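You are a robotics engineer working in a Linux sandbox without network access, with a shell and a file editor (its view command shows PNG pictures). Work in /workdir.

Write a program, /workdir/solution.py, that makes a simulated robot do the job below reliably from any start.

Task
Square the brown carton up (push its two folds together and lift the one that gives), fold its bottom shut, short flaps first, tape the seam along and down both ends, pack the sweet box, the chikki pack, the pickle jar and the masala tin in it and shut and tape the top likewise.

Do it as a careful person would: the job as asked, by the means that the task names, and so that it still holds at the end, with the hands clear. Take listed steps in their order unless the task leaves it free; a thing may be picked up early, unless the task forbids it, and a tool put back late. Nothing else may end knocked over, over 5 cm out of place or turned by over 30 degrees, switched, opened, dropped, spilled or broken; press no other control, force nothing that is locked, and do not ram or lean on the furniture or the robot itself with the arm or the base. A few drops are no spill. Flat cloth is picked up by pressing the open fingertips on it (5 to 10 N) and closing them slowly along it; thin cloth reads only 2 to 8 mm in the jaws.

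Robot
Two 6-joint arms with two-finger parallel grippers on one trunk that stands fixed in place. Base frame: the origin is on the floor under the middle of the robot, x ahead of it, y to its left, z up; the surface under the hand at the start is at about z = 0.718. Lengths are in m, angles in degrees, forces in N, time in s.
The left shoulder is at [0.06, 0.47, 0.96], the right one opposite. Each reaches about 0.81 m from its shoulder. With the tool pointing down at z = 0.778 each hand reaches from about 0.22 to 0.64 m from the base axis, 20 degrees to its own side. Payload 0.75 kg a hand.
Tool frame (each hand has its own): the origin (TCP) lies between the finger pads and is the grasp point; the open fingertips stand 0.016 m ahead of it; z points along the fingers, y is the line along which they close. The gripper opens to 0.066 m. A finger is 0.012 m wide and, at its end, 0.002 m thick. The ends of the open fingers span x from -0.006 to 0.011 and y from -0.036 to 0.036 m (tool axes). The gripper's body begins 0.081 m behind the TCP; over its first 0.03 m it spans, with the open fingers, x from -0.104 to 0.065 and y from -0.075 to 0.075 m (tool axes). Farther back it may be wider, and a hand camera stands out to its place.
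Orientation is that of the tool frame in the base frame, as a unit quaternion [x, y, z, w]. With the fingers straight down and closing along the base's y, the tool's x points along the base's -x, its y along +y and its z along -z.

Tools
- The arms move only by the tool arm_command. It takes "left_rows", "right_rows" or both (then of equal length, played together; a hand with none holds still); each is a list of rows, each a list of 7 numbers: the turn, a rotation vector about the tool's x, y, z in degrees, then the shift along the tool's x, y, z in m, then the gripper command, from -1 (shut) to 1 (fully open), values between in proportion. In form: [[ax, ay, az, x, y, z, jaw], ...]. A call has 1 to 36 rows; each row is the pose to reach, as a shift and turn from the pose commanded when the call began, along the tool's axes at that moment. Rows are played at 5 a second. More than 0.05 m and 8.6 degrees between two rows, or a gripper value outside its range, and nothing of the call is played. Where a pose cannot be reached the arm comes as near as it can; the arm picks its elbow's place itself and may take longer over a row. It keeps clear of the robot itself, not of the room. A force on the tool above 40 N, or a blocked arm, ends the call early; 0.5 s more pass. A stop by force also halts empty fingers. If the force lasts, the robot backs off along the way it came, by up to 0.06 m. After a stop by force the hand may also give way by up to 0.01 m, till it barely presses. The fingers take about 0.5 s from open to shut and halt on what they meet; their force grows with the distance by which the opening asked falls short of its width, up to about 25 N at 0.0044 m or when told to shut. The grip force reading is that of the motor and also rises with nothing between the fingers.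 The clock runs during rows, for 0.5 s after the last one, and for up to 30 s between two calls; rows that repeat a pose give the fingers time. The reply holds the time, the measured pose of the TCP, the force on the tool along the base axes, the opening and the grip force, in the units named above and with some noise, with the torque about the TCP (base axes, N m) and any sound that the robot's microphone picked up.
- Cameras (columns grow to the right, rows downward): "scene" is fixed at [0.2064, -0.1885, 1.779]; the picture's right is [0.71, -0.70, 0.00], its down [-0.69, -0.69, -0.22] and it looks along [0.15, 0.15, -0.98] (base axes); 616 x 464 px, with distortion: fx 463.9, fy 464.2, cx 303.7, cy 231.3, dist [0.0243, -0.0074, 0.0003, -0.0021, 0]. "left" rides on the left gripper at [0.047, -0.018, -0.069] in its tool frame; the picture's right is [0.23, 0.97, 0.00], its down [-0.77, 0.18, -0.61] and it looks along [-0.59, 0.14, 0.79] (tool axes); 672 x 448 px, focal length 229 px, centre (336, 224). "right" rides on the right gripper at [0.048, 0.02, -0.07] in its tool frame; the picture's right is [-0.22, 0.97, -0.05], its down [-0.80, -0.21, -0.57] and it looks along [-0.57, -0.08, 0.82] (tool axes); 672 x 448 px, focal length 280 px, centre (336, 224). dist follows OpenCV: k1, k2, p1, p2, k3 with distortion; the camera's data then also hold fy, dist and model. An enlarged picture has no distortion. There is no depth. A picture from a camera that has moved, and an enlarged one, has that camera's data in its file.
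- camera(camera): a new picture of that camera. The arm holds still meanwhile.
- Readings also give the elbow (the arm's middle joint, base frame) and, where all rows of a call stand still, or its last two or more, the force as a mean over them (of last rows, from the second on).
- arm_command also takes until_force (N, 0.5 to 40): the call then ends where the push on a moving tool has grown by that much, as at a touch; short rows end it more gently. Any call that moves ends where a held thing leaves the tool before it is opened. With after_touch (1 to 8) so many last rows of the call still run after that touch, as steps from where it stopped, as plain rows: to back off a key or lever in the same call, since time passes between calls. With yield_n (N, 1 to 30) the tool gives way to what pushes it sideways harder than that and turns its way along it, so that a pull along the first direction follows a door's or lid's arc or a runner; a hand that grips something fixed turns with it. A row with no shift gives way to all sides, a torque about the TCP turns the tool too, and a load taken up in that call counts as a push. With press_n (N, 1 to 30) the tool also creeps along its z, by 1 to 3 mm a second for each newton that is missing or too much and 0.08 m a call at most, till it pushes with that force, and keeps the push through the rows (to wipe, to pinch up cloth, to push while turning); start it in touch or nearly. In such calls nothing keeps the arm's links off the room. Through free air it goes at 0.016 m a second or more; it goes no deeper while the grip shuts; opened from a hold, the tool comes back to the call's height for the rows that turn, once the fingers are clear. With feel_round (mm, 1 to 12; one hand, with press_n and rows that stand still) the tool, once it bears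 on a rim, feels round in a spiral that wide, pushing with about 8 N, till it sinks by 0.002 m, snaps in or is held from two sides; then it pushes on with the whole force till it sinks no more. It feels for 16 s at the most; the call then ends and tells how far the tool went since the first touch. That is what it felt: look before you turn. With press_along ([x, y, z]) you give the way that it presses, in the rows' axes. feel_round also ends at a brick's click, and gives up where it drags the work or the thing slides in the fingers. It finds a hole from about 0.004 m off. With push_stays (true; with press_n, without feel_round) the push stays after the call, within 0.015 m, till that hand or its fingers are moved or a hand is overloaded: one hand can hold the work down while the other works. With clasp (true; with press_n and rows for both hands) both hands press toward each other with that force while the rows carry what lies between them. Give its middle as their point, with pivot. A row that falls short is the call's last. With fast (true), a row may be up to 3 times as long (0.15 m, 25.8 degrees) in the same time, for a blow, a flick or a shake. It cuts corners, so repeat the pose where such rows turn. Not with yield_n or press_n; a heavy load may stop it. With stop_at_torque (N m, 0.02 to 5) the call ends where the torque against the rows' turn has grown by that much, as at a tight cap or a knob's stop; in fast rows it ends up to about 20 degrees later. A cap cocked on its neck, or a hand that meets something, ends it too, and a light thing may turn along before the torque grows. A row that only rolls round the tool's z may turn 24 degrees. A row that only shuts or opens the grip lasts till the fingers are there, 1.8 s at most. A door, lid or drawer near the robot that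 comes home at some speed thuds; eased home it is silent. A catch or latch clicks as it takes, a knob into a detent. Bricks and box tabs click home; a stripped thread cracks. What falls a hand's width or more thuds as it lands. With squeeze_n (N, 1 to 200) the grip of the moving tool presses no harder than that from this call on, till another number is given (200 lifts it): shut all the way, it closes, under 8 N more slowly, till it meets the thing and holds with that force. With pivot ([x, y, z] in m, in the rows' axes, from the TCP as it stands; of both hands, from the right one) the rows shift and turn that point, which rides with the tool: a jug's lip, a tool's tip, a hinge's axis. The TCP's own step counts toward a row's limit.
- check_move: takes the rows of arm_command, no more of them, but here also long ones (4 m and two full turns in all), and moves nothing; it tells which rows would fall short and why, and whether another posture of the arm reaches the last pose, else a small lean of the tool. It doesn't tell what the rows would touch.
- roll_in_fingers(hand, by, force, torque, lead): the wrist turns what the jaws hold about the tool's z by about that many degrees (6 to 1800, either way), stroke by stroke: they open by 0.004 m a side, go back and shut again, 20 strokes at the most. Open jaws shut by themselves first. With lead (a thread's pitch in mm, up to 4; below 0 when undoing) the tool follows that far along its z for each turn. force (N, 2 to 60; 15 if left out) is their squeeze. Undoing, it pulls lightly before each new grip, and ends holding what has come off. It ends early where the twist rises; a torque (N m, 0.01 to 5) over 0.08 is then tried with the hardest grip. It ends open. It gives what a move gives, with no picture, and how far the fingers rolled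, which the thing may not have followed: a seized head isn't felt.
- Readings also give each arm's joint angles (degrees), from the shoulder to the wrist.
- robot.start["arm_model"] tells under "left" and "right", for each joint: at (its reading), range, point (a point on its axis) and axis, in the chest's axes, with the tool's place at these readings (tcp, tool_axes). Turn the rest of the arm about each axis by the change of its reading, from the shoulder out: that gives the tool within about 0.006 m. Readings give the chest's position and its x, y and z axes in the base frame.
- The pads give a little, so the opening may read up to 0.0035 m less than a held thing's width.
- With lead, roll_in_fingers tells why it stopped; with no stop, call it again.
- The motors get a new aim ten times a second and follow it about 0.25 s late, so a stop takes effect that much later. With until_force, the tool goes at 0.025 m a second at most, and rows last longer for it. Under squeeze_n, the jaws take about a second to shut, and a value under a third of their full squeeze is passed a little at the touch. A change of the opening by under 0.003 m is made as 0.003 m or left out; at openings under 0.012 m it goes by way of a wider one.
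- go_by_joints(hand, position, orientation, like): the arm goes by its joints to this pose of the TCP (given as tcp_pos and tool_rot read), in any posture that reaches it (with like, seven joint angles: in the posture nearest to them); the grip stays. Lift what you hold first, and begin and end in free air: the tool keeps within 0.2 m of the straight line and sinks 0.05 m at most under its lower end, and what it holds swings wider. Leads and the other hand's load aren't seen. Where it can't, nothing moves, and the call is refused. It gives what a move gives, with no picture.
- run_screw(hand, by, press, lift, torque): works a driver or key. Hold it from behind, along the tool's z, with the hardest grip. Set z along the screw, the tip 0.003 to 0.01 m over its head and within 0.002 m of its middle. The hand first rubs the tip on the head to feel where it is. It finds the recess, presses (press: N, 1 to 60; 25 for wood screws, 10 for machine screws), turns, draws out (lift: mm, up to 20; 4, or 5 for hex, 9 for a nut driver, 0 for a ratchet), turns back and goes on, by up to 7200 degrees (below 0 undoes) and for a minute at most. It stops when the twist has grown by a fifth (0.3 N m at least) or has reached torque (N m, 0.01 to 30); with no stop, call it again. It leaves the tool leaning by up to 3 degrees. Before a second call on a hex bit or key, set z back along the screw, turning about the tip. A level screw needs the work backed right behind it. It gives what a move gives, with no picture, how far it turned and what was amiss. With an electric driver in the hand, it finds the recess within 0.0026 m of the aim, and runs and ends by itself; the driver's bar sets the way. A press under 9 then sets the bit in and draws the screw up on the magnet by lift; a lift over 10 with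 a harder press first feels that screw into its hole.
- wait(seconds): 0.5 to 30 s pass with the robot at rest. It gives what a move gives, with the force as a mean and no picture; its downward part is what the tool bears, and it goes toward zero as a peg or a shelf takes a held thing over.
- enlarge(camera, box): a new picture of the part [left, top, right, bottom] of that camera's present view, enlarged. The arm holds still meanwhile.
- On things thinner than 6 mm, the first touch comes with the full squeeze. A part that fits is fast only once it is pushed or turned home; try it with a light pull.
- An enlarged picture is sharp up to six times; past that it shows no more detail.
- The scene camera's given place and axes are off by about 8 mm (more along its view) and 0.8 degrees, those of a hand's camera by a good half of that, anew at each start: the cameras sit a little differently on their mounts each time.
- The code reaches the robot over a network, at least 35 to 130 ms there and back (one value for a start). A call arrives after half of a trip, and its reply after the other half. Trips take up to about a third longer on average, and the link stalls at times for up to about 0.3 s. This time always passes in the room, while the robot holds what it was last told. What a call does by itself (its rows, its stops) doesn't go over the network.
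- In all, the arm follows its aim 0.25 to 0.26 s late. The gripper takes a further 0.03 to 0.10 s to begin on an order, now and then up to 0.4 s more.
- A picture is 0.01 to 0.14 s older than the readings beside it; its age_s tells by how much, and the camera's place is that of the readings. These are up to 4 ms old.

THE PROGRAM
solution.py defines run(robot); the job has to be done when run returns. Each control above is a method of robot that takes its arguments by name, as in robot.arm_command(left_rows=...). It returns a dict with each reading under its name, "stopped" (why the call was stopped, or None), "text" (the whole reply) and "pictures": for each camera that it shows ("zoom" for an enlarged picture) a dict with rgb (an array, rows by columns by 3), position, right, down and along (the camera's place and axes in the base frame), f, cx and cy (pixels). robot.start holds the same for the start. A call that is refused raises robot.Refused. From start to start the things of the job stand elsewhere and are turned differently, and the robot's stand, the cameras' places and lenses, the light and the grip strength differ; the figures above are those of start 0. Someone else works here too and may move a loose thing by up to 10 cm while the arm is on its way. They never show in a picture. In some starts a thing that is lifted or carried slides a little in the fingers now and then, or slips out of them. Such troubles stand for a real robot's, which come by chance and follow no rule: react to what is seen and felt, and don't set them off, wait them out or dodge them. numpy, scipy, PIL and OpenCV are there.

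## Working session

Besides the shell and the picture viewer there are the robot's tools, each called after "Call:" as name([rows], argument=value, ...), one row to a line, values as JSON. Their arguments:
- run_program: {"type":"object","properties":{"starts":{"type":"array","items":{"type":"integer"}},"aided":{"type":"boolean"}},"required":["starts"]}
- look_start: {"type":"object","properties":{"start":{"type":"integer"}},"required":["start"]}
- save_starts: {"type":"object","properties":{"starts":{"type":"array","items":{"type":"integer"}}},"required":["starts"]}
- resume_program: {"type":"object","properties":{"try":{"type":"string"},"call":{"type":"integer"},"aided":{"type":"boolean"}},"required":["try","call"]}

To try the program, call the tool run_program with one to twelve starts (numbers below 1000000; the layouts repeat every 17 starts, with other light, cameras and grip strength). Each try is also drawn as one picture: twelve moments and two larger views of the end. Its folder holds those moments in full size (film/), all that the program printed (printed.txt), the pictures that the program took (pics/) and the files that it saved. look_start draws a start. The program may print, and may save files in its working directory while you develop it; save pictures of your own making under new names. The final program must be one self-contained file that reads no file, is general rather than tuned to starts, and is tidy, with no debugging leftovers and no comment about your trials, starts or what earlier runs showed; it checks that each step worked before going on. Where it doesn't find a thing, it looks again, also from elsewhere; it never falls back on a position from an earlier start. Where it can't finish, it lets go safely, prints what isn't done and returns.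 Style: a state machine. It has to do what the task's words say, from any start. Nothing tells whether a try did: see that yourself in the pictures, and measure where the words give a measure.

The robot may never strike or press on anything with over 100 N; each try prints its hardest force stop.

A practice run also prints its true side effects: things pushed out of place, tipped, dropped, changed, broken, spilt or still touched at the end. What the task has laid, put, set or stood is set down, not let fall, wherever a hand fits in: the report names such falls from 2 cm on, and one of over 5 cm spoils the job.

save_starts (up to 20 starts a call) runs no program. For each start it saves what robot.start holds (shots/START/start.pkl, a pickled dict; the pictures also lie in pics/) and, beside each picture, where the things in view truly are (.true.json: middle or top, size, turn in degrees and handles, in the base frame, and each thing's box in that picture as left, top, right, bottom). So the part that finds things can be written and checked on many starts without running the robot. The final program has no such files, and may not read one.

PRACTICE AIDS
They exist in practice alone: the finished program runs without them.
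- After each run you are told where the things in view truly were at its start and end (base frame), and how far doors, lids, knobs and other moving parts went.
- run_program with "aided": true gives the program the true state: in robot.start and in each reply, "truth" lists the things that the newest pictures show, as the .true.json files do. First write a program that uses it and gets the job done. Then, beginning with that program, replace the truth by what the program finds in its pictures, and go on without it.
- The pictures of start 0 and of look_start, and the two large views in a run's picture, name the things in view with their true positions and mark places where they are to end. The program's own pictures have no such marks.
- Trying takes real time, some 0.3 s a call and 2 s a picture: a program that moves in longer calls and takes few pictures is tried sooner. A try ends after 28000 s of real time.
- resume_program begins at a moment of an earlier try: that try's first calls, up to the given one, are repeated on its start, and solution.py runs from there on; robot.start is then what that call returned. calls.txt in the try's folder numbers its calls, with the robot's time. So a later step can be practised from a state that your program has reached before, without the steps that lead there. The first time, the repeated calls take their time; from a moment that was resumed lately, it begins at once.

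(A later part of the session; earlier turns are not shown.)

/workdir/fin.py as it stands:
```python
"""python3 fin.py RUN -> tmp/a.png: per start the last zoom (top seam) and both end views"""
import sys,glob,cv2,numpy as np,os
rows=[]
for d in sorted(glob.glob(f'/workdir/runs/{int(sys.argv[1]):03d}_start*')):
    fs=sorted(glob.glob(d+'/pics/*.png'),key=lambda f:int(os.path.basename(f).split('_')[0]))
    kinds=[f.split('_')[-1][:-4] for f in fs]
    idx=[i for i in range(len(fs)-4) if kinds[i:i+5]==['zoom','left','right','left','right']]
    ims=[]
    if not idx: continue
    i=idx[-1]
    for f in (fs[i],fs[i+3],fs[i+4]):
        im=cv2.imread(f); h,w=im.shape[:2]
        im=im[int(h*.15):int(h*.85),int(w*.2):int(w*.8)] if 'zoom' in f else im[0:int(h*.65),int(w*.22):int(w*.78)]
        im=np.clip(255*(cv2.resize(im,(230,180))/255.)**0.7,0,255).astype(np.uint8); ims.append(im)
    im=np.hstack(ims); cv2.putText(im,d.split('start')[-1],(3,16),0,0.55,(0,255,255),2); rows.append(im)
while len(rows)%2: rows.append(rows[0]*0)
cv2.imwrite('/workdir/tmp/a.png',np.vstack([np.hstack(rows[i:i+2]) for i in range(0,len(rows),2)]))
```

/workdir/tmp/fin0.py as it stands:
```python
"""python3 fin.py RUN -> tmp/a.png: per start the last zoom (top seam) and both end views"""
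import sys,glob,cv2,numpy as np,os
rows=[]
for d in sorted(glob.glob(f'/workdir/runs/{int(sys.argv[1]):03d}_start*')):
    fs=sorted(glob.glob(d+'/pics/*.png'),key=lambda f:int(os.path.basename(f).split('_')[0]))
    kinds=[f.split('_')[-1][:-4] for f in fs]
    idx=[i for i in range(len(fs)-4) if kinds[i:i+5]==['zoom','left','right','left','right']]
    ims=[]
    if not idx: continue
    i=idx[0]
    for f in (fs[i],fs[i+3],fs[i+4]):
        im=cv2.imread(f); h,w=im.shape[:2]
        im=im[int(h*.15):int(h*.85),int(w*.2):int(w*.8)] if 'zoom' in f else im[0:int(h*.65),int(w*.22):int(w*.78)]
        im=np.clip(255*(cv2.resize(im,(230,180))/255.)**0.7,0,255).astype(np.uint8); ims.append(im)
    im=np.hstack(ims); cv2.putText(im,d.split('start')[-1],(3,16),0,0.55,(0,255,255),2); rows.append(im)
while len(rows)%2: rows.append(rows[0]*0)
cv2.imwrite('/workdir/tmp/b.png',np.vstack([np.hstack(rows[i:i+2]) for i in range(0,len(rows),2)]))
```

Call:
run_program(starts=[726,727,728,729,730,733,735,737,739,740,741,744])

```text
start 726: the program ran to its end; ended at 1318 s after 767 calls; force stops 0; side effects: none; picture: runs/088_start726/film.png
truly, at the start (base frame, m): sweet box middle [0.495, 0.121, 0.747], turned 17.0 degrees; brown carton inside top [0.334, -0.133, 0.808], turned -38.0 degrees; chikki pack middle [0.457, 0.24, 0.743], turned 83.0 degrees; pickle jar middle [0.375, 0.214, 0.759], turned 87.0 degrees; masala tin middle [0.323, 0.075, 0.754], turned -172.0 degrees; brown carton back bottom flap middle [0.424, -0.261, 0.74], turned to 0.0 degrees (shut 90.0, open 0.0); brown carton front bottom flap middle [0.307, -0.168, 0.731], turned to 0.0 degrees (shut 90.0, open 0.0); brown carton left bottom flap middle [0.281, -0.143, 0.738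], turned to 0.0 degrees (shut 90.0, open 0.0); brown carton back wall middle [0.482, -0.187, 0.74], turned to 178.0 degrees (shut 90.0, open 0.0); brown carton left wall middle [0.337, -0.073, 0.738], turned to 2.0 degrees (shut 90.0, open 0.0); brown carton back top flap middle [0.54, -0.113, 0.74], turned to 0.0 degrees (shut 90.0, open 0.0); brown carton front top flap middle [0.423, -0.021, 0.731], turned to 0.0 degrees (shut 90.0, open 0.0); brown carton left top flap middle [0.393, -0.002, 0.738], turned to 0.0 degrees (shut 90.0, open 0.0); red tape gun middle [0.427, -0.56, 0.758], turned 20.0 degrees
truly, at the end (base frame, m): brown carton middle [0.378, -0.154, 0.787], turned 159.0 degrees; red tape gun middle [0.429, -0.561, 0.758], turned 21.0 degrees
truly, parts that move: brown carton back bottom flap turns from 90 (shut) to 0 (open) degrees: 0 at the start, -7.3 to 90.4 on the way, 90.1 at the end; brown carton front bottom flap turns from 90 (shut) to 0 (open) degrees: 0 at the start, -7.1 to 90.4 on the way, 90.1 at the end; brown carton left bottom flap turns from 90 (shut) to 0 (open) degrees: 0 at the start, 0 to 172 on the way, 89.7 at the end; brown carton back wall turns from 90 (shut) to 0 (open) degrees: 178 at the start, 45 to 178 on the way, 92.6 at the end; brown carton left wall turns from 90 (shut) to 0 (open) degrees: 2 at the start, 2 to 135 on the way, 87.4 at the end; brown carton back top flap turns from 90 (shut) to 0 (open) degrees: 0 at the start, -151.7 to 90.5 on the way, 90.5 at the end; brown carton front top flap turns from 90 (shut) to 0 (open) degrees: 0 at the start, -148.7 to 90.4 on the way, 90.3 at the end; brown carton left top flap turns from 90 (shut) to 0 (open) degrees: 0 at the start, -0.9 to 172 on the way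, 93.9 at the end
The carton is packed and taped.

start 727: the program ran to its end; ended at 1241 s after 718 calls; force stops 0; side effects: none; picture: runs/088_start727/film.png
truly, at the start (base frame, m): brown carton middle [0.452, -0.009, 0.727], turned -82.0 degrees; sweet box middle [0.499, 0.338, 0.744], turned 19.0 degrees; brown carton inside top [0.403, -0.016, 0.804], turned -82.0 degrees; chikki pack middle [0.317, 0.322, 0.74], turned 97.0 degrees; pickle jar middle [0.397, 0.206, 0.752], turned -170.0 degrees; masala tin middle [0.298, 0.195, 0.749], turned -173.0 degrees; brown carton left bottom flap middle [0.358, 0.013, 0.734], turned to 0.0 degrees (shut 90.0, open 0.0); brown carton front bottom flap middle [0.359, -0.022, 0.727], turned to 0.0 degrees (shut 90.0, open 0.0); brown carton back bottom flap middle [0.38, -0.17, 0.736], turned to 0.0 degrees (shut 90.0, open 0.0); brown carton left wall middle [0.447, 0.026, 0.734], turned to 2.0 degrees (shut 90.0, open 0.0); brown carton back wall middle [0.473, -0.157, 0.736], turned to 178.0 degrees (shut 90.0, open 0.0); brown carton left top flap middle [0.536, 0.039, 0.734], turned to 0.0 degrees (shut 90.0, open 0.0); brown carton front top flap middle [0.545, 0.004, 0.727], turned to 0.0 degrees (shut 90.0, open 0.0); brown carton back top flap middle [0.566, -0.144, 0.736], turned to 0.0 degrees (shut 90.0, open 0.0); red tape gun middle [0.492, -0.377, 0.754], turned 27.0 degrees
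truly, at the end (base frame, m): brown carton middle [0.375, -0.15, 0.783], turned 160.0 degrees; red tape gun middle [0.495, -0.376, 0.754], turned 27.0 degrees
truly, parts that move: brown carton left bottom flap turns from 90 (shut) to 0 (open) degrees: 0 at the start, 0 to 172 on the way, 89.8 at the end; brown carton front bottom flap turns from 90 (shut) to 0 (open) degrees: 0 at the start, -6.6 to 90.4 on the way, 90 at the end; brown carton back bottom flap turns from 90 (shut) to 0 (open) degrees: 0 at the start, -7.1 to 90.4 on the way, 90.1 at the end; brown carton left wall turns from 90 (shut) to 0 (open) degrees: 2 at the start, 2 to 135 on the way, 87.5 at the end; brown carton back wall turns from 90 (shut) to 0 (open) degrees: 178 at the start, 45 to 178 on the way, 92.5 at the end; brown carton left top flap turns from 90 (shut) to 0 (open) degrees: 0 at the start, -1.4 to 172 on the way, 97 at the end; brown carton front top flap turns from 90 (shut) to 0 (open) degrees: 0 at the start, -148.9 to 90.5 on the way, 90.4 at the end; brown carton back top flap turns from 90 (shut) to 0 (open) degrees: 0 at the start, -151.4 to 90.5 on the way, 90.4 at the end
The carton is packed and taped.

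start 728: the program ran to its end; ended at 1333 s after 755 calls; force stops 0; side effects: none; picture: runs/088_start728/film.png
truly, at the start (base frame, m): brown carton middle [0.339, -0.194, 0.722], turned -103.0 degrees; sweet box middle [0.593, 0.152, 0.739], turned 66.0 degrees; brown carton inside top [0.29, -0.183, 0.799], turned -103.0 degrees; chikki pack middle [0.435, 0.111, 0.734], turned -143.0 degrees; pickle jar middle [0.603, -0.162, 0.75], turned 111.0 degrees; masala tin middle [0.501, -0.078, 0.744], turned 128.0 degrees; brown carton back top flap middle [0.396, -0.362, 0.731], turned to 0.0 degrees (shut 90.0, open 0.0); brown carton back wall middle [0.304, -0.34, 0.731], turned to 178.0 degrees (shut 90.0, open 0.0); brown carton front top flap middle [0.43, -0.216, 0.722], turned to 0.0 degrees (shut 90.0, open 0.0); brown carton left wall middle [0.347, -0.16, 0.729], turned to 2.0 degrees (shut 90.0, open 0.0); brown carton left bottom flap middle [0.259, -0.14, 0.729], turned to 0.0 degrees (shut 90.0, open 0.0); brown carton left top flap middle [0.434, -0.181, 0.729], turned to 0.0 degrees (shut 90.0, open 0.0); brown carton back bottom flap middle [0.213, -0.319, 0.731], turned to 0.0 degrees (shut 90.0, open 0.0); brown carton front bottom flap middle [0.247, -0.173, 0.722], turned to 0.0 degrees (shut 90.0, open 0.0); red tape gun middle [0.422, -0.675, 0.75], turned 60.0 degrees
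truly, at the end (base frame, m): brown carton middle [0.379, -0.153, 0.778], turned 160.0 degrees; red tape gun middle [0.425, -0.679, 0.75], turned 61.0 degrees
truly, parts that move: brown carton back top flap turns from 90 (shut) to 0 (open) degrees: 0 at the start, -149.6 to 90.4 on the way, 90.4 at the end; brown carton back wall turns from 90 (shut) to 0 (open) degrees: 178 at the start, 45 to 178 on the way, 92.6 at the end; brown carton front top flap turns from 90 (shut) to 0 (open) degrees: 0 at the start, -148.9 to 90.5 on the way, 90.4 at the end; brown carton left wall turns from 90 (shut) to 0 (open) degrees: 2 at the start, 2 to 135 on the way, 87.4 at the end; brown carton left bottom flap turns from 90 (shut) to 0 (open) degrees: 0 at the start, 0 to 172 on the way, 89.7 at the end; brown carton left top flap turns from 90 (shut) to 0 (open) degrees: 0 at the start, -0.1 to 172 on the way, 95.2 at the end; brown carton back bottom flap turns from 90 (shut) to 0 (open) degrees: 0 at the start, -5.1 to 90.4 on the way, 90.1 at the end; brown carton front bottom flap turns from 90 (shut) to 0 (open) degrees: 0 at the start, -6 to 90.4 on the way, 90.1 at the end
The carton is packed and taped.

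start 729: the program ran to its end; ended at 1530 s after 910 calls; force stops 1, the hardest at 40 N; side effects: none; picture: runs/088_start729/film.png
truly, at the start (base frame, m): brown carton middle [0.335, -0.193, 0.727], turned -95.0 degrees; sweet box middle [0.401, 0.081, 0.744], turned -108.0 degrees; brown carton inside top [0.286, -0.189, 0.804], turned -95.0 degrees; chikki pack middle [0.55, 0.261, 0.74], turned -111.0 degrees; pickle jar middle [0.592, 0.032, 0.756], turned 100.0 degrees; masala tin middle [0.318, 0.06, 0.747], turned 114.0 degrees; brown carton back top flap middle [0.416, -0.351, 0.736], turned to 0.0 degrees (shut 90.0, open 0.0); brown carton front top flap middle [0.429, -0.201, 0.727], turned to 0.0 degrees (shut 90.0, open 0.0); brown carton back wall middle [0.322, -0.342, 0.736], turned to 178.0 degrees (shut 90.0, open 0.0); brown carton left top flap middle [0.428, -0.166, 0.734], turned to 0.0 degrees (shut 90.0, open 0.0); brown carton left wall middle [0.339, -0.158, 0.734], turned to 2.0 degrees (shut 90.0, open 0.0); brown carton left bottom flap middle [0.249, -0.15, 0.734], turned to 0.0 degrees (shut 90.0, open 0.0); brown carton back bottom flap middle [0.229, -0.334, 0.736], turned to 0.0 degrees (shut 90.0, open 0.0); brown carton front bottom flap middle [0.242, -0.185, 0.727], turned to 0.0 degrees (shut 90.0, open 0.0); red tape gun middle [0.44, -0.599, 0.754], turned 42.0 degrees; leaflet middle [0.778, -0.271, 0.858], turned -87.0 degrees
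truly, at the end (base frame, m): brown carton middle [0.378, -0.146, 0.783], turned 161.0 degrees; red tape gun middle [0.445, -0.602, 0.754], turned 39.0 degrees
truly, parts that move: brown carton back top flap turns from 90 (shut) to 0 (open) degrees: 0 at the start, -152.9 to 90.4 on the way, 90.4 at the end; brown carton front top flap turns from 90 (shut) to 0 (open) degrees: 0 at the start, -150.5 to 90.5 on the way, 90.3 at the end; brown carton back wall turns from 90 (shut) to 0 (open) degrees: 178 at the start, 45 to 178 on the way, 92.6 at the end; brown carton left top flap turns from 90 (shut) to 0 (open) degrees: 0 at the start, -3.7 to 163.1 on the way, 96.3 at the end; brown carton left wall turns from 90 (shut) to 0 (open) degrees: 2 at the start, 2 to 135 on the way, 87.4 at the end; brown carton left bottom flap turns from 90 (shut) to 0 (open) degrees: 0 at the start, 0 to 172 on the way, 89.9 at the end; brown carton back bottom flap turns from 90 (shut) to 0 (open) degrees: 0 at the start, -6.8 to 90.7 on the way, 90.2 at the end; brown carton front bottom flap turns from 90 (shut) to 0 (open) degrees: 0 at the start, -6.4 to 90.6 on the way, 90 at the end
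pack: a move was stopped: stopped in row 2 (left hand): the held thing left the tool; the commanded pose is now the measured one
pack: the chikki pack has been moved
tape: a move was stopped: stopped in row 3 (right hand): the force on the tool passed its limit at 40 N (the readings are from after the stop); the commanded pose is now the measured one
The carton is packed and taped.

start 730: the program ran to its end; ended at 1328 s after 756 calls; force stops 0; side effects: none; picture: runs/088_start730/film.png
truly, at the start (base frame, m): brown carton middle [0.394, -0.093, 0.716], turned -82.0 degrees; sweet box middle [0.416, 0.066, 0.732], turned -168.0 degrees; brown carton inside top [0.344, -0.1, 0.793], turned -82.0 degrees; chikki pack middle [0.444, 0.218, 0.728], turned -6.0 degrees; pickle jar middle [0.286, 0.163, 0.744], turned 24.0 degrees; masala tin middle [0.553, 0.075, 0.737], turned -136.0 degrees; brown carton left bottom flap middle [0.3, -0.071, 0.723], turned to 0.0 degrees (shut 90.0, open 0.0); brown carton front bottom flap middle [0.301, -0.106, 0.716], turned to 0.0 degrees (shut 90.0, open 0.0); brown carton left wall middle [0.389, -0.058, 0.723], turned to 2.0 degrees (shut 90.0, open 0.0); brown carton back bottom flap middle [0.321, -0.255, 0.725], turned to 0.0 degrees (shut 90.0, open 0.0); brown carton back wall middle [0.414, -0.242, 0.725], turned to 178.0 degrees (shut 90.0, open 0.0); brown carton left top flap middle [0.478, -0.046, 0.723], turned to 0.0 degrees (shut 90.0, open 0.0); brown carton front top flap middle [0.487, -0.08, 0.716], turned to 0.0 degrees (shut 90.0, open 0.0); brown carton back top flap middle [0.507, -0.229, 0.725], turned to 0.0 degrees (shut 90.0, open 0.0)
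truly, at the end (base frame, m): brown carton middle [0.375, -0.154, 0.772], turned 159.0 degrees
truly, parts that move: brown carton left bottom flap turns from 90 (shut) to 0 (open) degrees: 0 at the start, 0 to 172 on the way, 89.7 at the end; brown carton front bottom flap turns from 90 (shut) to 0 (open) degrees: 0 at the start, -6.4 to 90.5 on the way, 90 at the end; brown carton left wall turns from 90 (shut) to 0 (open) degrees: 2 at the start, 2 to 135 on the way, 87.4 at the end; brown carton back bottom flap turns from 90 (shut) to 0 (open) degrees: 0 at the start, -6.8 to 90.5 on the way, 90.1 at the end; brown carton back wall turns from 90 (shut) to 0 (open) degrees: 178 at the start, 45 to 178 on the way, 92.6 at the end; brown carton left top flap turns from 90 (shut) to 0 (open) degrees: 0 at the start, -1.3 to 172 on the way, 94 at the end; brown carton front top flap turns from 90 (shut) to 0 (open) degrees: 0 at the start, -150.1 to 90.4 on the way, 90.3 at the end; brown carton back top flap turns from 90 (shut) to 0 (open) degrees: 0 at the start, -150.9 to 90.4 on the way, 90.4 at the end
The carton is packed and taped.

start 733: the program ran to its end; ended at 1261 s after 729 calls; force stops 0; side effects: none; picture: runs/088_start733/film.png
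truly, at the start (base frame, m): sweet box middle [0.398, 0.142, 0.728], turned 170.0 degrees; brown carton inside top [0.418, -0.075, 0.79], turned -84.0 degrees; chikki pack middle [0.403, 0.253, 0.725], turned 167.0 degrees; pickle jar middle [0.271, 0.347, 0.74], turned 69.0 degrees; masala tin middle [0.287, 0.13, 0.734], turned -77.0 degrees; brown carton left bottom flap middle [0.374, -0.044, 0.719], turned to 0.0 degrees (shut 90.0, open 0.0); brown carton front bottom flap middle [0.374, -0.079, 0.713], turned to 0.0 degrees (shut 90.0, open 0.0); brown carton back bottom flap middle [0.388, -0.229, 0.722], turned to 0.0 degrees (shut 90.0, open 0.0); brown carton left wall middle [0.464, -0.035, 0.719], turned to 2.0 degrees (shut 90.0, open 0.0); brown carton back wall middle [0.482, -0.22, 0.722], turned to 178.0 degrees (shut 90.0, open 0.0); brown carton left top flap middle [0.553, -0.027, 0.719], turned to 0.0 degrees (shut 90.0, open 0.0); brown carton front top flap middle [0.561, -0.061, 0.713], turned to 0.0 degrees (shut 90.0, open 0.0); brown carton back top flap middle [0.575, -0.21, 0.722], turned to 0.0 degrees (shut 90.0, open 0.0)
truly, at the end (base frame, m): brown carton middle [0.379, -0.149, 0.769], turned 160.0 degrees; red tape gun middle [0.502, -0.437, 0.74], turned 9.0 degrees
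truly, parts that move: brown carton left bottom flap turns from 90 (shut) to 0 (open) degrees: 0 at the start, 0 to 172 on the way, 89.7 at the end; brown carton front bottom flap turns from 90 (shut) to 0 (open) degrees: 0 at the start, -7.4 to 90.4 on the way, 90.1 at the end; brown carton back bottom flap turns from 90 (shut) to 0 (open) degrees: 0 at the start, -7.9 to 90.4 on the way, 90.1 at the end; brown carton left wall turns from 90 (shut) to 0 (open) degrees: 2 at the start, 2 to 135 on the way, 87.4 at the end; brown carton back wall turns from 90 (shut) to 0 (open) degrees: 178 at the start, 45 to 178 on the way, 92.6 at the end; brown carton left top flap turns from 90 (shut) to 0 (open) degrees: 0 at the start, -1.5 to 172 on the way, 95.3 at the end; brown carton front top flap turns from 90 (shut) to 0 (open) degrees: 0 at the start, -151.1 to 90.5 on the way, 90.4 at the end; brown carton back top flap turns from 90 (shut) to 0 (open) degrees: 0 at the start, -151.5 to 90.4 on the way, 90.4 at the end
The carton is packed and taped.

start 735: the program ran to its end; ended at 1276 s after 746 calls; force stops 0; side effects: none; picture: runs/088_start735/film.png
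truly, at the start (base frame, m): brown carton middle [0.377, -0.106, 0.727], turned -77.0 degrees; sweet box middle [0.362, 0.311, 0.744], turned 5.0 degrees; brown carton inside top [0.329, -0.117, 0.804], turned -77.0 degrees; chikki pack middle [0.6, 0.039, 0.74], turned -174.0 degrees; pickle jar middle [0.492, 0.088, 0.753], turned -27.0 degrees; masala tin middle [0.369, 0.166, 0.748], turned 18.0 degrees; brown carton back wall middle [0.412, -0.252, 0.737], turned to 178.0 degrees (shut 90.0, open 0.0); brown carton left wall middle [0.369, -0.072, 0.734], turned to 2.0 degrees (shut 90.0, open 0.0); brown carton front bottom flap middle [0.286, -0.128, 0.727], turned to 0.0 degrees (shut 90.0, open 0.0); brown carton back bottom flap middle [0.321, -0.273, 0.737], turned to 0.0 degrees (shut 90.0, open 0.0); brown carton left bottom flap middle [0.282, -0.093, 0.734], turned to 0.0 degrees (shut 90.0, open 0.0); brown carton front top flap middle [0.469, -0.084, 0.727], turned to 0.0 degrees (shut 90.0, open 0.0); brown carton back top flap middle [0.503, -0.23, 0.737], turned to 0.0 degrees (shut 90.0, open 0.0); brown carton left top flap middle [0.457, -0.051, 0.734], turned to 0.0 degrees (shut 90.0, open 0.0); red tape gun middle [0.398, -0.477, 0.755], turned 2.0 degrees
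truly, at the end (base frame, m): brown carton middle [0.376, -0.15, 0.783], turned 160.0 degrees; red tape gun middle [0.398, -0.477, 0.755], turned 3.0 degrees
truly, parts that move: brown carton back wall turns from 90 (shut) to 0 (open) degrees: 178 at the start, 45 to 178 on the way, 92.5 at the end; brown carton left wall turns from 90 (shut) to 0 (open) degrees: 2 at the start, 2 to 135 on the way, 87.5 at the end; brown carton front bottom flap turns from 90 (shut) to 0 (open) degrees: 0 at the start, -7.7 to 90.5 on the way, 90.1 at the end; brown carton back bottom flap turns from 90 (shut) to 0 (open) degrees: 0 at the start, -8.7 to 90.4 on the way, 90.1 at the end; brown carton left bottom flap turns from 90 (shut) to 0 (open) degrees: 0 at the start, 0 to 172 on the way, 89.8 at the end; brown carton front top flap turns from 90 (shut) to 0 (open) degrees: 0 at the start, -151.2 to 90.5 on the way, 90.4 at the end; brown carton back top flap turns from 90 (shut) to 0 (open) degrees: 0 at the start, -153 to 90.5 on the way, 90.5 at the end; brown carton left top flap turns from 90 (shut) to 0 (open) degrees: 0 at the start, -3.8 to 172 on the way, 96.9 at the end
The carton is packed and taped.

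start 737: the program ran to its end; ended at 1408 s after 810 calls; force stops 1, the hardest at 40 N; side effects: none; picture: runs/088_start737/film.png
truly, at the start (base frame, m): brown carton middle [0.367, -0.234, 0.715], turned -87.0 degrees; sweet box middle [0.343, 0.214, 0.732], turned 165.0 degrees; brown carton inside top [0.317, -0.236, 0.792], turned -87.0 degrees; chikki pack middle [0.452, -0.001, 0.729], turned -155.0 degrees; pickle jar middle [0.335, 0.06, 0.744], turned 174.0 degrees; masala tin middle [0.316, -0.046, 0.738], turned 146.0 degrees; brown carton back wall middle [0.375, -0.383, 0.724], turned to 178.0 degrees (shut 90.0, open 0.0); brown carton back top flap middle [0.469, -0.378, 0.724], turned to 0.0 degrees (shut 90.0, open 0.0); brown carton front top flap middle [0.46, -0.228, 0.715], turned to 0.0 degrees (shut 90.0, open 0.0); brown carton back bottom flap middle [0.281, -0.389, 0.724], turned to 0.0 degrees (shut 90.0, open 0.0); brown carton left top flap middle [0.454, -0.194, 0.722], turned to 0.0 degrees (shut 90.0, open 0.0); brown carton left wall middle [0.365, -0.199, 0.722], turned to 2.0 degrees (shut 90.0, open 0.0); leaflet middle [0.686, -0.353, 0.846], turned -100.0 degrees; brown carton front bottom flap middle [0.273, -0.239, 0.715], turned to 0.0 degrees (shut 90.0, open 0.0); brown carton left bottom flap middle [0.275, -0.204, 0.722], turned to 0.0 degrees (shut 90.0, open 0.0); red tape gun middle [0.32, -0.668, 0.742], turned 67.0 degrees
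truly, at the end (base frame, m): brown carton middle [0.387, -0.147, 0.771], turned 161.0 degrees; red tape gun middle [0.323, -0.671, 0.742], turned 69.0 degrees
truly, parts that move: brown carton back wall turns from 90 (shut) to 0 (open) degrees: 178 at the start, 45 to 178 on the way, 92.5 at the end; brown carton back top flap turns from 90 (shut) to 0 (open) degrees: 0 at the start, -150.4 to 90.5 on the way, 90.5 at the end; brown carton front top flap turns from 90 (shut) to 0 (open) degrees: 0 at the start, -150.4 to 90.5 on the way, 90.4 at the end; brown carton back bottom flap turns from 90 (shut) to 0 (open) degrees: 0 at the start, -7.7 to 90.4 on the way, 90.1 at the end; brown carton left top flap turns from 90 (shut) to 0 (open) degrees: 0 at the start, 0 to 172 on the way, 96.3 at the end; brown carton left wall turns from 90 (shut) to 0 (open) degrees: 2 at the start, 2 to 135 on the way, 87.5 at the end; brown carton front bottom flap turns from 90 (shut) to 0 (open) degrees: 0 at the start, -6.7 to 90.4 on the way, 90.1 at the end; brown carton left bottom flap turns from 90 (shut) to 0 (open) degrees: 0 at the start, 0 to 172 on the way, 89.8 at the end
pack: a move was stopped: stopped in row 24 (left hand): the force on the tool passed its limit at 40 N (the readings are from after the stop); the commanded pose is now the measured one
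The carton is packed and taped.

start 739: the program ran to its end; ended at 1450 s after 828 calls; force stops 1, the hardest at 40 N; side effects: none; picture: runs/088_start739/film.png
truly, at the start (base frame, m): brown carton middle [0.489, -0.191, 0.724], turned -106.0 degrees; sweet box middle [0.403, 0.234, 0.741], turned -42.0 degrees; brown carton inside top [0.441, -0.178, 0.801], turned -106.0 degrees; chikki pack middle [0.501, 0.071, 0.736], turned -10.0 degrees; pickle jar middle [0.513, -0.029, 0.753], turned -113.0 degrees; masala tin middle [0.311, 0.059, 0.744], turned -114.0 degrees; brown carton back wall middle [0.448, -0.336, 0.733], turned to 178.0 degrees (shut 90.0, open 0.0); brown carton back bottom flap middle [0.358, -0.31, 0.733], turned to 0.0 degrees (shut 90.0, open 0.0); brown carton left bottom flap middle [0.412, -0.133, 0.731], turned to 0.0 degrees (shut 90.0, open 0.0); brown carton back top flap middle [0.539, -0.361, 0.733], turned to 0.0 degrees (shut 90.0, open 0.0); brown carton front bottom flap middle [0.399, -0.166, 0.724], turned to 0.0 degrees (shut 90.0, open 0.0); brown carton left wall middle [0.499, -0.157, 0.731], turned to 2.0 degrees (shut 90.0, open 0.0); brown carton front top flap middle [0.579, -0.217, 0.724], turned to 0.0 degrees (shut 90.0, open 0.0); brown carton left top flap middle [0.585, -0.182, 0.731], turned to 0.0 degrees (shut 90.0, open 0.0); red tape gun middle [0.487, -0.588, 0.751], turned -1.0 degrees; leaflet middle [0.78, -0.218, 0.855], turned -104.0 degrees
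truly, at the end (base frame, m): brown carton middle [0.376, -0.141, 0.78], turned 160.0 degrees; red tape gun middle [0.489, -0.59, 0.751], turned 1.0 degrees
truly, parts that move: brown carton back wall turns from 90 (shut) to 0 (open) degrees: 178 at the start, 45 to 178 on the way, 92.5 at the end; brown carton back bottom flap turns from 90 (shut) to 0 (open) degrees: 0 at the start, -5.6 to 90.5 on the way, 90.1 at the end; brown carton left bottom flap turns from 90 (shut) to 0 (open) degrees: 0 at the start, 0 to 172 on the way, 89.8 at the end; brown carton back top flap turns from 90 (shut) to 0 (open) degrees: 0 at the start, -151.9 to 90.4 on the way, 90.4 at the end; brown carton front bottom flap turns from 90 (shut) to 0 (open) degrees: 0 at the start, -6.7 to 90.5 on the way, 90.1 at the end; brown carton left wall turns from 90 (shut) to 0 (open) degrees: 2 at the start, 2 to 135 on the way, 87.5 at the end; brown carton front top flap turns from 90 (shut) to 0 (open) degrees: 0 at the start, -151.9 to 90.5 on the way, 90.4 at the end; brown carton left top flap turns from 90 (shut) to 0 (open) degrees: 0 at the start, -1.4 to 172 on the way, 96.7 at the end
clear_table: the pickle jar has been moved
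clear_table: the pickle jar has been moved
clear_table: the fingers did not get round the pickle jar
letting go: a move was stopped: stopped in row 3 (left hand): the force on the tool passed its limit at 40 N (the readings are from after the stop); the commanded pose is now the measured one
clear_table: the fingers did not get round the pickle jar
clear_table: the fingers did not get round the pickle jar
clear_table: the fingers did not get round the pickle jar
clear_table: the fingers did not get round the pickle jar
clear_table: the fingers did not get round the pickle jar
clear_table: the fingers did not get round the pickle jar
The carton is packed and taped.

start 740: the program ran to its end; ended at 1327 s after 767 calls; force stops 0; side effects: none; picture: runs/088_start740/film.png
truly, at the start (base frame, m): brown carton middle [0.404, -0.128, 0.723], turned -53.0 degrees; sweet box middle [0.448, 0.233, 0.741], turned 128.0 degrees; brown carton inside top [0.364, -0.158, 0.8], turned -53.0 degrees; chikki pack middle [0.581, 0.071, 0.737], turned -64.0 degrees; pickle jar middle [0.313, 0.077, 0.748], turned 162.0 degrees; masala tin middle [0.342, 0.239, 0.746], turned -35.0 degrees; brown carton left top flap middle [0.454, -0.046, 0.73], turned to 0.0 degrees (shut 90.0, open 0.0); brown carton left wall middle [0.382, -0.1, 0.73], turned to 2.0 degrees (shut 90.0, open 0.0); brown carton front bottom flap middle [0.329, -0.185, 0.723], turned to 0.0 degrees (shut 90.0, open 0.0); brown carton left bottom flap middle [0.311, -0.155, 0.73], turned to 0.0 degrees (shut 90.0, open 0.0); brown carton back bottom flap middle [0.419, -0.305, 0.733], turned to 0.0 degrees (shut 90.0, open 0.0); brown carton front top flap middle [0.478, -0.072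, 0.723], turned to 0.0 degrees (shut 90.0, open 0.0); brown carton back wall middle [0.494, -0.248, 0.733], turned to 178.0 degrees (shut 90.0, open 0.0); brown carton back top flap middle [0.569, -0.191, 0.733], turned to 0.0 degrees (shut 90.0, open 0.0); red tape gun middle [0.356, -0.467, 0.751], turned -58.0 degrees
truly, at the end (base frame, m): brown carton middle [0.383, -0.149, 0.779], turned 160.0 degrees; red tape gun middle [0.359, -0.469, 0.751], turned -58.0 degrees
truly, parts that move: brown carton left top flap turns from 90 (shut) to 0 (open) degrees: 0 at the start, -1.8 to 172 on the way, 95.8 at the end; brown carton left wall turns from 90 (shut) to 0 (open) degrees: 2 at the start, 2 to 135 on the way, 87.5 at the end; brown carton front bottom flap turns from 90 (shut) to 0 (open) degrees: 0 at the start, -5.8 to 90.4 on the way, 90.1 at the end; brown carton left bottom flap turns from 90 (shut) to 0 (open) degrees: 0 at the start, 0 to 172 on the way, 89.8 at the end; brown carton back bottom flap turns from 90 (shut) to 0 (open) degrees: 0 at the start, -7.1 to 90.4 on the way, 90.1 at the end; brown carton front top flap turns from 90 (shut) to 0 (open) degrees: 0 at the start, -151 to 90.5 on the way, 90.4 at the end; brown carton back wall turns from 90 (shut) to 0 (open) degrees: 178 at the start, 45 to 178 on the way, 92.5 at the end; brown carton back top flap turns from 90 (shut) to 0 (open) degrees: 0 at the start, -153.1 to 90.4 on the way, 90.4 at the end
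The carton is packed and taped.

start 741: the program ran to its end; ended at 1388 s after 828 calls; force stops 0; side effects: none; picture: runs/088_start741/film.png
truly, at the start (base frame, m): sweet box middle [0.659, 0.233, 0.744], turned 91.0 degrees; brown carton inside top [0.474, -0.138, 0.804], turned -139.0 degrees; chikki pack middle [0.377, 0.261, 0.74], turned -86.0 degrees; pickle jar middle [0.558, 0.279, 0.754], turned -74.0 degrees; masala tin middle [0.445, 0.036, 0.747], turned -119.0 degrees; brown carton back bottom flap middle [0.332, -0.203, 0.736], turned to 0.0 degrees (shut 90.0, open 0.0); brown carton back wall middle [0.393, -0.274, 0.736], turned to 178.0 degrees (shut 90.0, open 0.0); brown carton front bottom flap middle [0.445, -0.105, 0.727], turned to 0.0 degrees (shut 90.0, open 0.0); brown carton left bottom flap middle [0.474, -0.085, 0.734], turned to 0.0 degrees (shut 90.0, open 0.0); brown carton left wall middle [0.533, -0.153, 0.734], turned to 2.0 degrees (shut 90.0, open 0.0); brown carton back top flap middle [0.454, -0.345, 0.736], turned to 0.0 degrees (shut 90.0, open 0.0); brown carton front top flap middle [0.568, -0.247, 0.727], turned to 0.0 degrees (shut 90.0, open 0.0); brown carton left top flap middle [0.592, -0.221, 0.734], turned to 0.0 degrees (shut 90.0, open 0.0); red tape gun middle [0.421, -0.465, 0.754], turned -15.0 degrees
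truly, at the end (base frame, m): brown carton middle [0.386, -0.152, 0.783], turned 161.0 degrees; red tape gun middle [0.421, -0.469, 0.754], turned -14.0 degrees
truly, parts that move: brown carton back bottom flap turns from 90 (shut) to 0 (open) degrees: 0 at the start, -7.7 to 90.4 on the way, 90.1 at the end; brown carton back wall turns from 90 (shut) to 0 (open) degrees: 178 at the start, 45 to 178 on the way, 92.6 at the end; brown carton front bottom flap turns from 90 (shut) to 0 (open) degrees: 0 at the start, -6.8 to 90.4 on the way, 90.1 at the end; brown carton left bottom flap turns from 90 (shut) to 0 (open) degrees: 0 at the start, 0 to 172 on the way, 89.8 at the end; brown carton left wall turns from 90 (shut) to 0 (open) degrees: 2 at the start, 2 to 135 on the way, 87.4 at the end; brown carton back top flap turns from 90 (shut) to 0 (open) degrees: 0 at the start, -152.2 to 90.5 on the way, 90.5 at the end; brown carton front top flap turns from 90 (shut) to 0 (open) degrees: 0 at the start, -149.3 to 90.5 on the way, 90.4 at the end; brown carton left top flap turns from 90 (shut) to 0 (open) degrees: 0 at the start, 0 to 172 on the way, 95.8 at the end
clear_table: a move was stopped: stopped in row 5 (left hand): the held thing left the tool; the commanded pose is now the measured one
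The carton is packed and taped.

start 744: the program ran to its end; ended at 1282 s after 726 calls; force stops 0; side effects: none; picture: runs/088_start744/film.png
truly, at the start (base frame, m): brown carton middle [0.452, -0.009, 0.727], turned -82.0 degrees; sweet box middle [0.499, 0.338, 0.744], turned 19.0 degrees; brown carton inside top [0.403, -0.016, 0.804], turned -82.0 degrees; chikki pack middle [0.317, 0.322, 0.74], turned 97.0 degrees; pickle jar middle [0.397, 0.206, 0.752], turned -170.0 degrees; masala tin middle [0.298, 0.195, 0.749], turned -173.0 degrees; brown carton left bottom flap middle [0.358, 0.013, 0.734], turned to 0.0 degrees (shut 90.0, open 0.0); brown carton front bottom flap middle [0.359, -0.022, 0.727], turned to 0.0 degrees (shut 90.0, open 0.0); brown carton back bottom flap middle [0.38, -0.17, 0.736], turned to 0.0 degrees (shut 90.0, open 0.0); brown carton left wall middle [0.447, 0.026, 0.734], turned to 2.0 degrees (shut 90.0, open 0.0); brown carton back wall middle [0.473, -0.157, 0.736], turned to 178.0 degrees (shut 90.0, open 0.0); brown carton left top flap middle [0.536, 0.039, 0.734], turned to 0.0 degrees (shut 90.0, open 0.0); brown carton front top flap middle [0.545, 0.004, 0.727], turned to 0.0 degrees (shut 90.0, open 0.0); brown carton back top flap middle [0.566, -0.144, 0.736], turned to 0.0 degrees (shut 90.0, open 0.0); red tape gun middle [0.492, -0.377, 0.754], turned 27.0 degrees
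truly, at the end (base frame, m): brown carton middle [0.378, -0.146, 0.783], turned 160.0 degrees; red tape gun middle [0.494, -0.377, 0.754], turned 27.0 degrees
truly, parts that move: brown carton left bottom flap turns from 90 (shut) to 0 (open) degrees: 0 at the start, 0 to 172 on the way, 89.7 at the end; brown carton front bottom flap turns from 90 (shut) to 0 (open) degrees: 0 at the start, -6.4 to 90.5 on the way, 90.2 at the end; brown carton back bottom flap turns from 90 (shut) to 0 (open) degrees: 0 at the start, -7 to 90.5 on the way, 90.2 at the end; brown carton left wall turns from 90 (shut) to 0 (open) degrees: 2 at the start, 2 to 135 on the way, 87.5 at the end; brown carton back wall turns from 90 (shut) to 0 (open) degrees: 178 at the start, 45 to 178 on the way, 92.5 at the end; brown carton left top flap turns from 90 (shut) to 0 (open) degrees: 0 at the start, -0.8 to 172 on the way, 95.7 at the end; brown carton front top flap turns from 90 (shut) to 0 (open) degrees: 0 at the start, -150.7 to 90.5 on the way, 90.4 at the end; brown carton back top flap turns from 90 (shut) to 0 (open) degrees: 0 at the start, -151.5 to 90.5 on the way, 90.4 at the end
pack: the chikki pack has been moved
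The carton is packed and taped.
```

```bash
cd /workdir && cp solution.py old/solution_088.py && cp solution.py fallback_solution.py && cp -r src old/src_088 && python3 fin.py 88 && cp tmp/a.png tmp/c.png && python3 tmp/fin0.py 88 && python3 con.py 88
```

```text
(no output)
```

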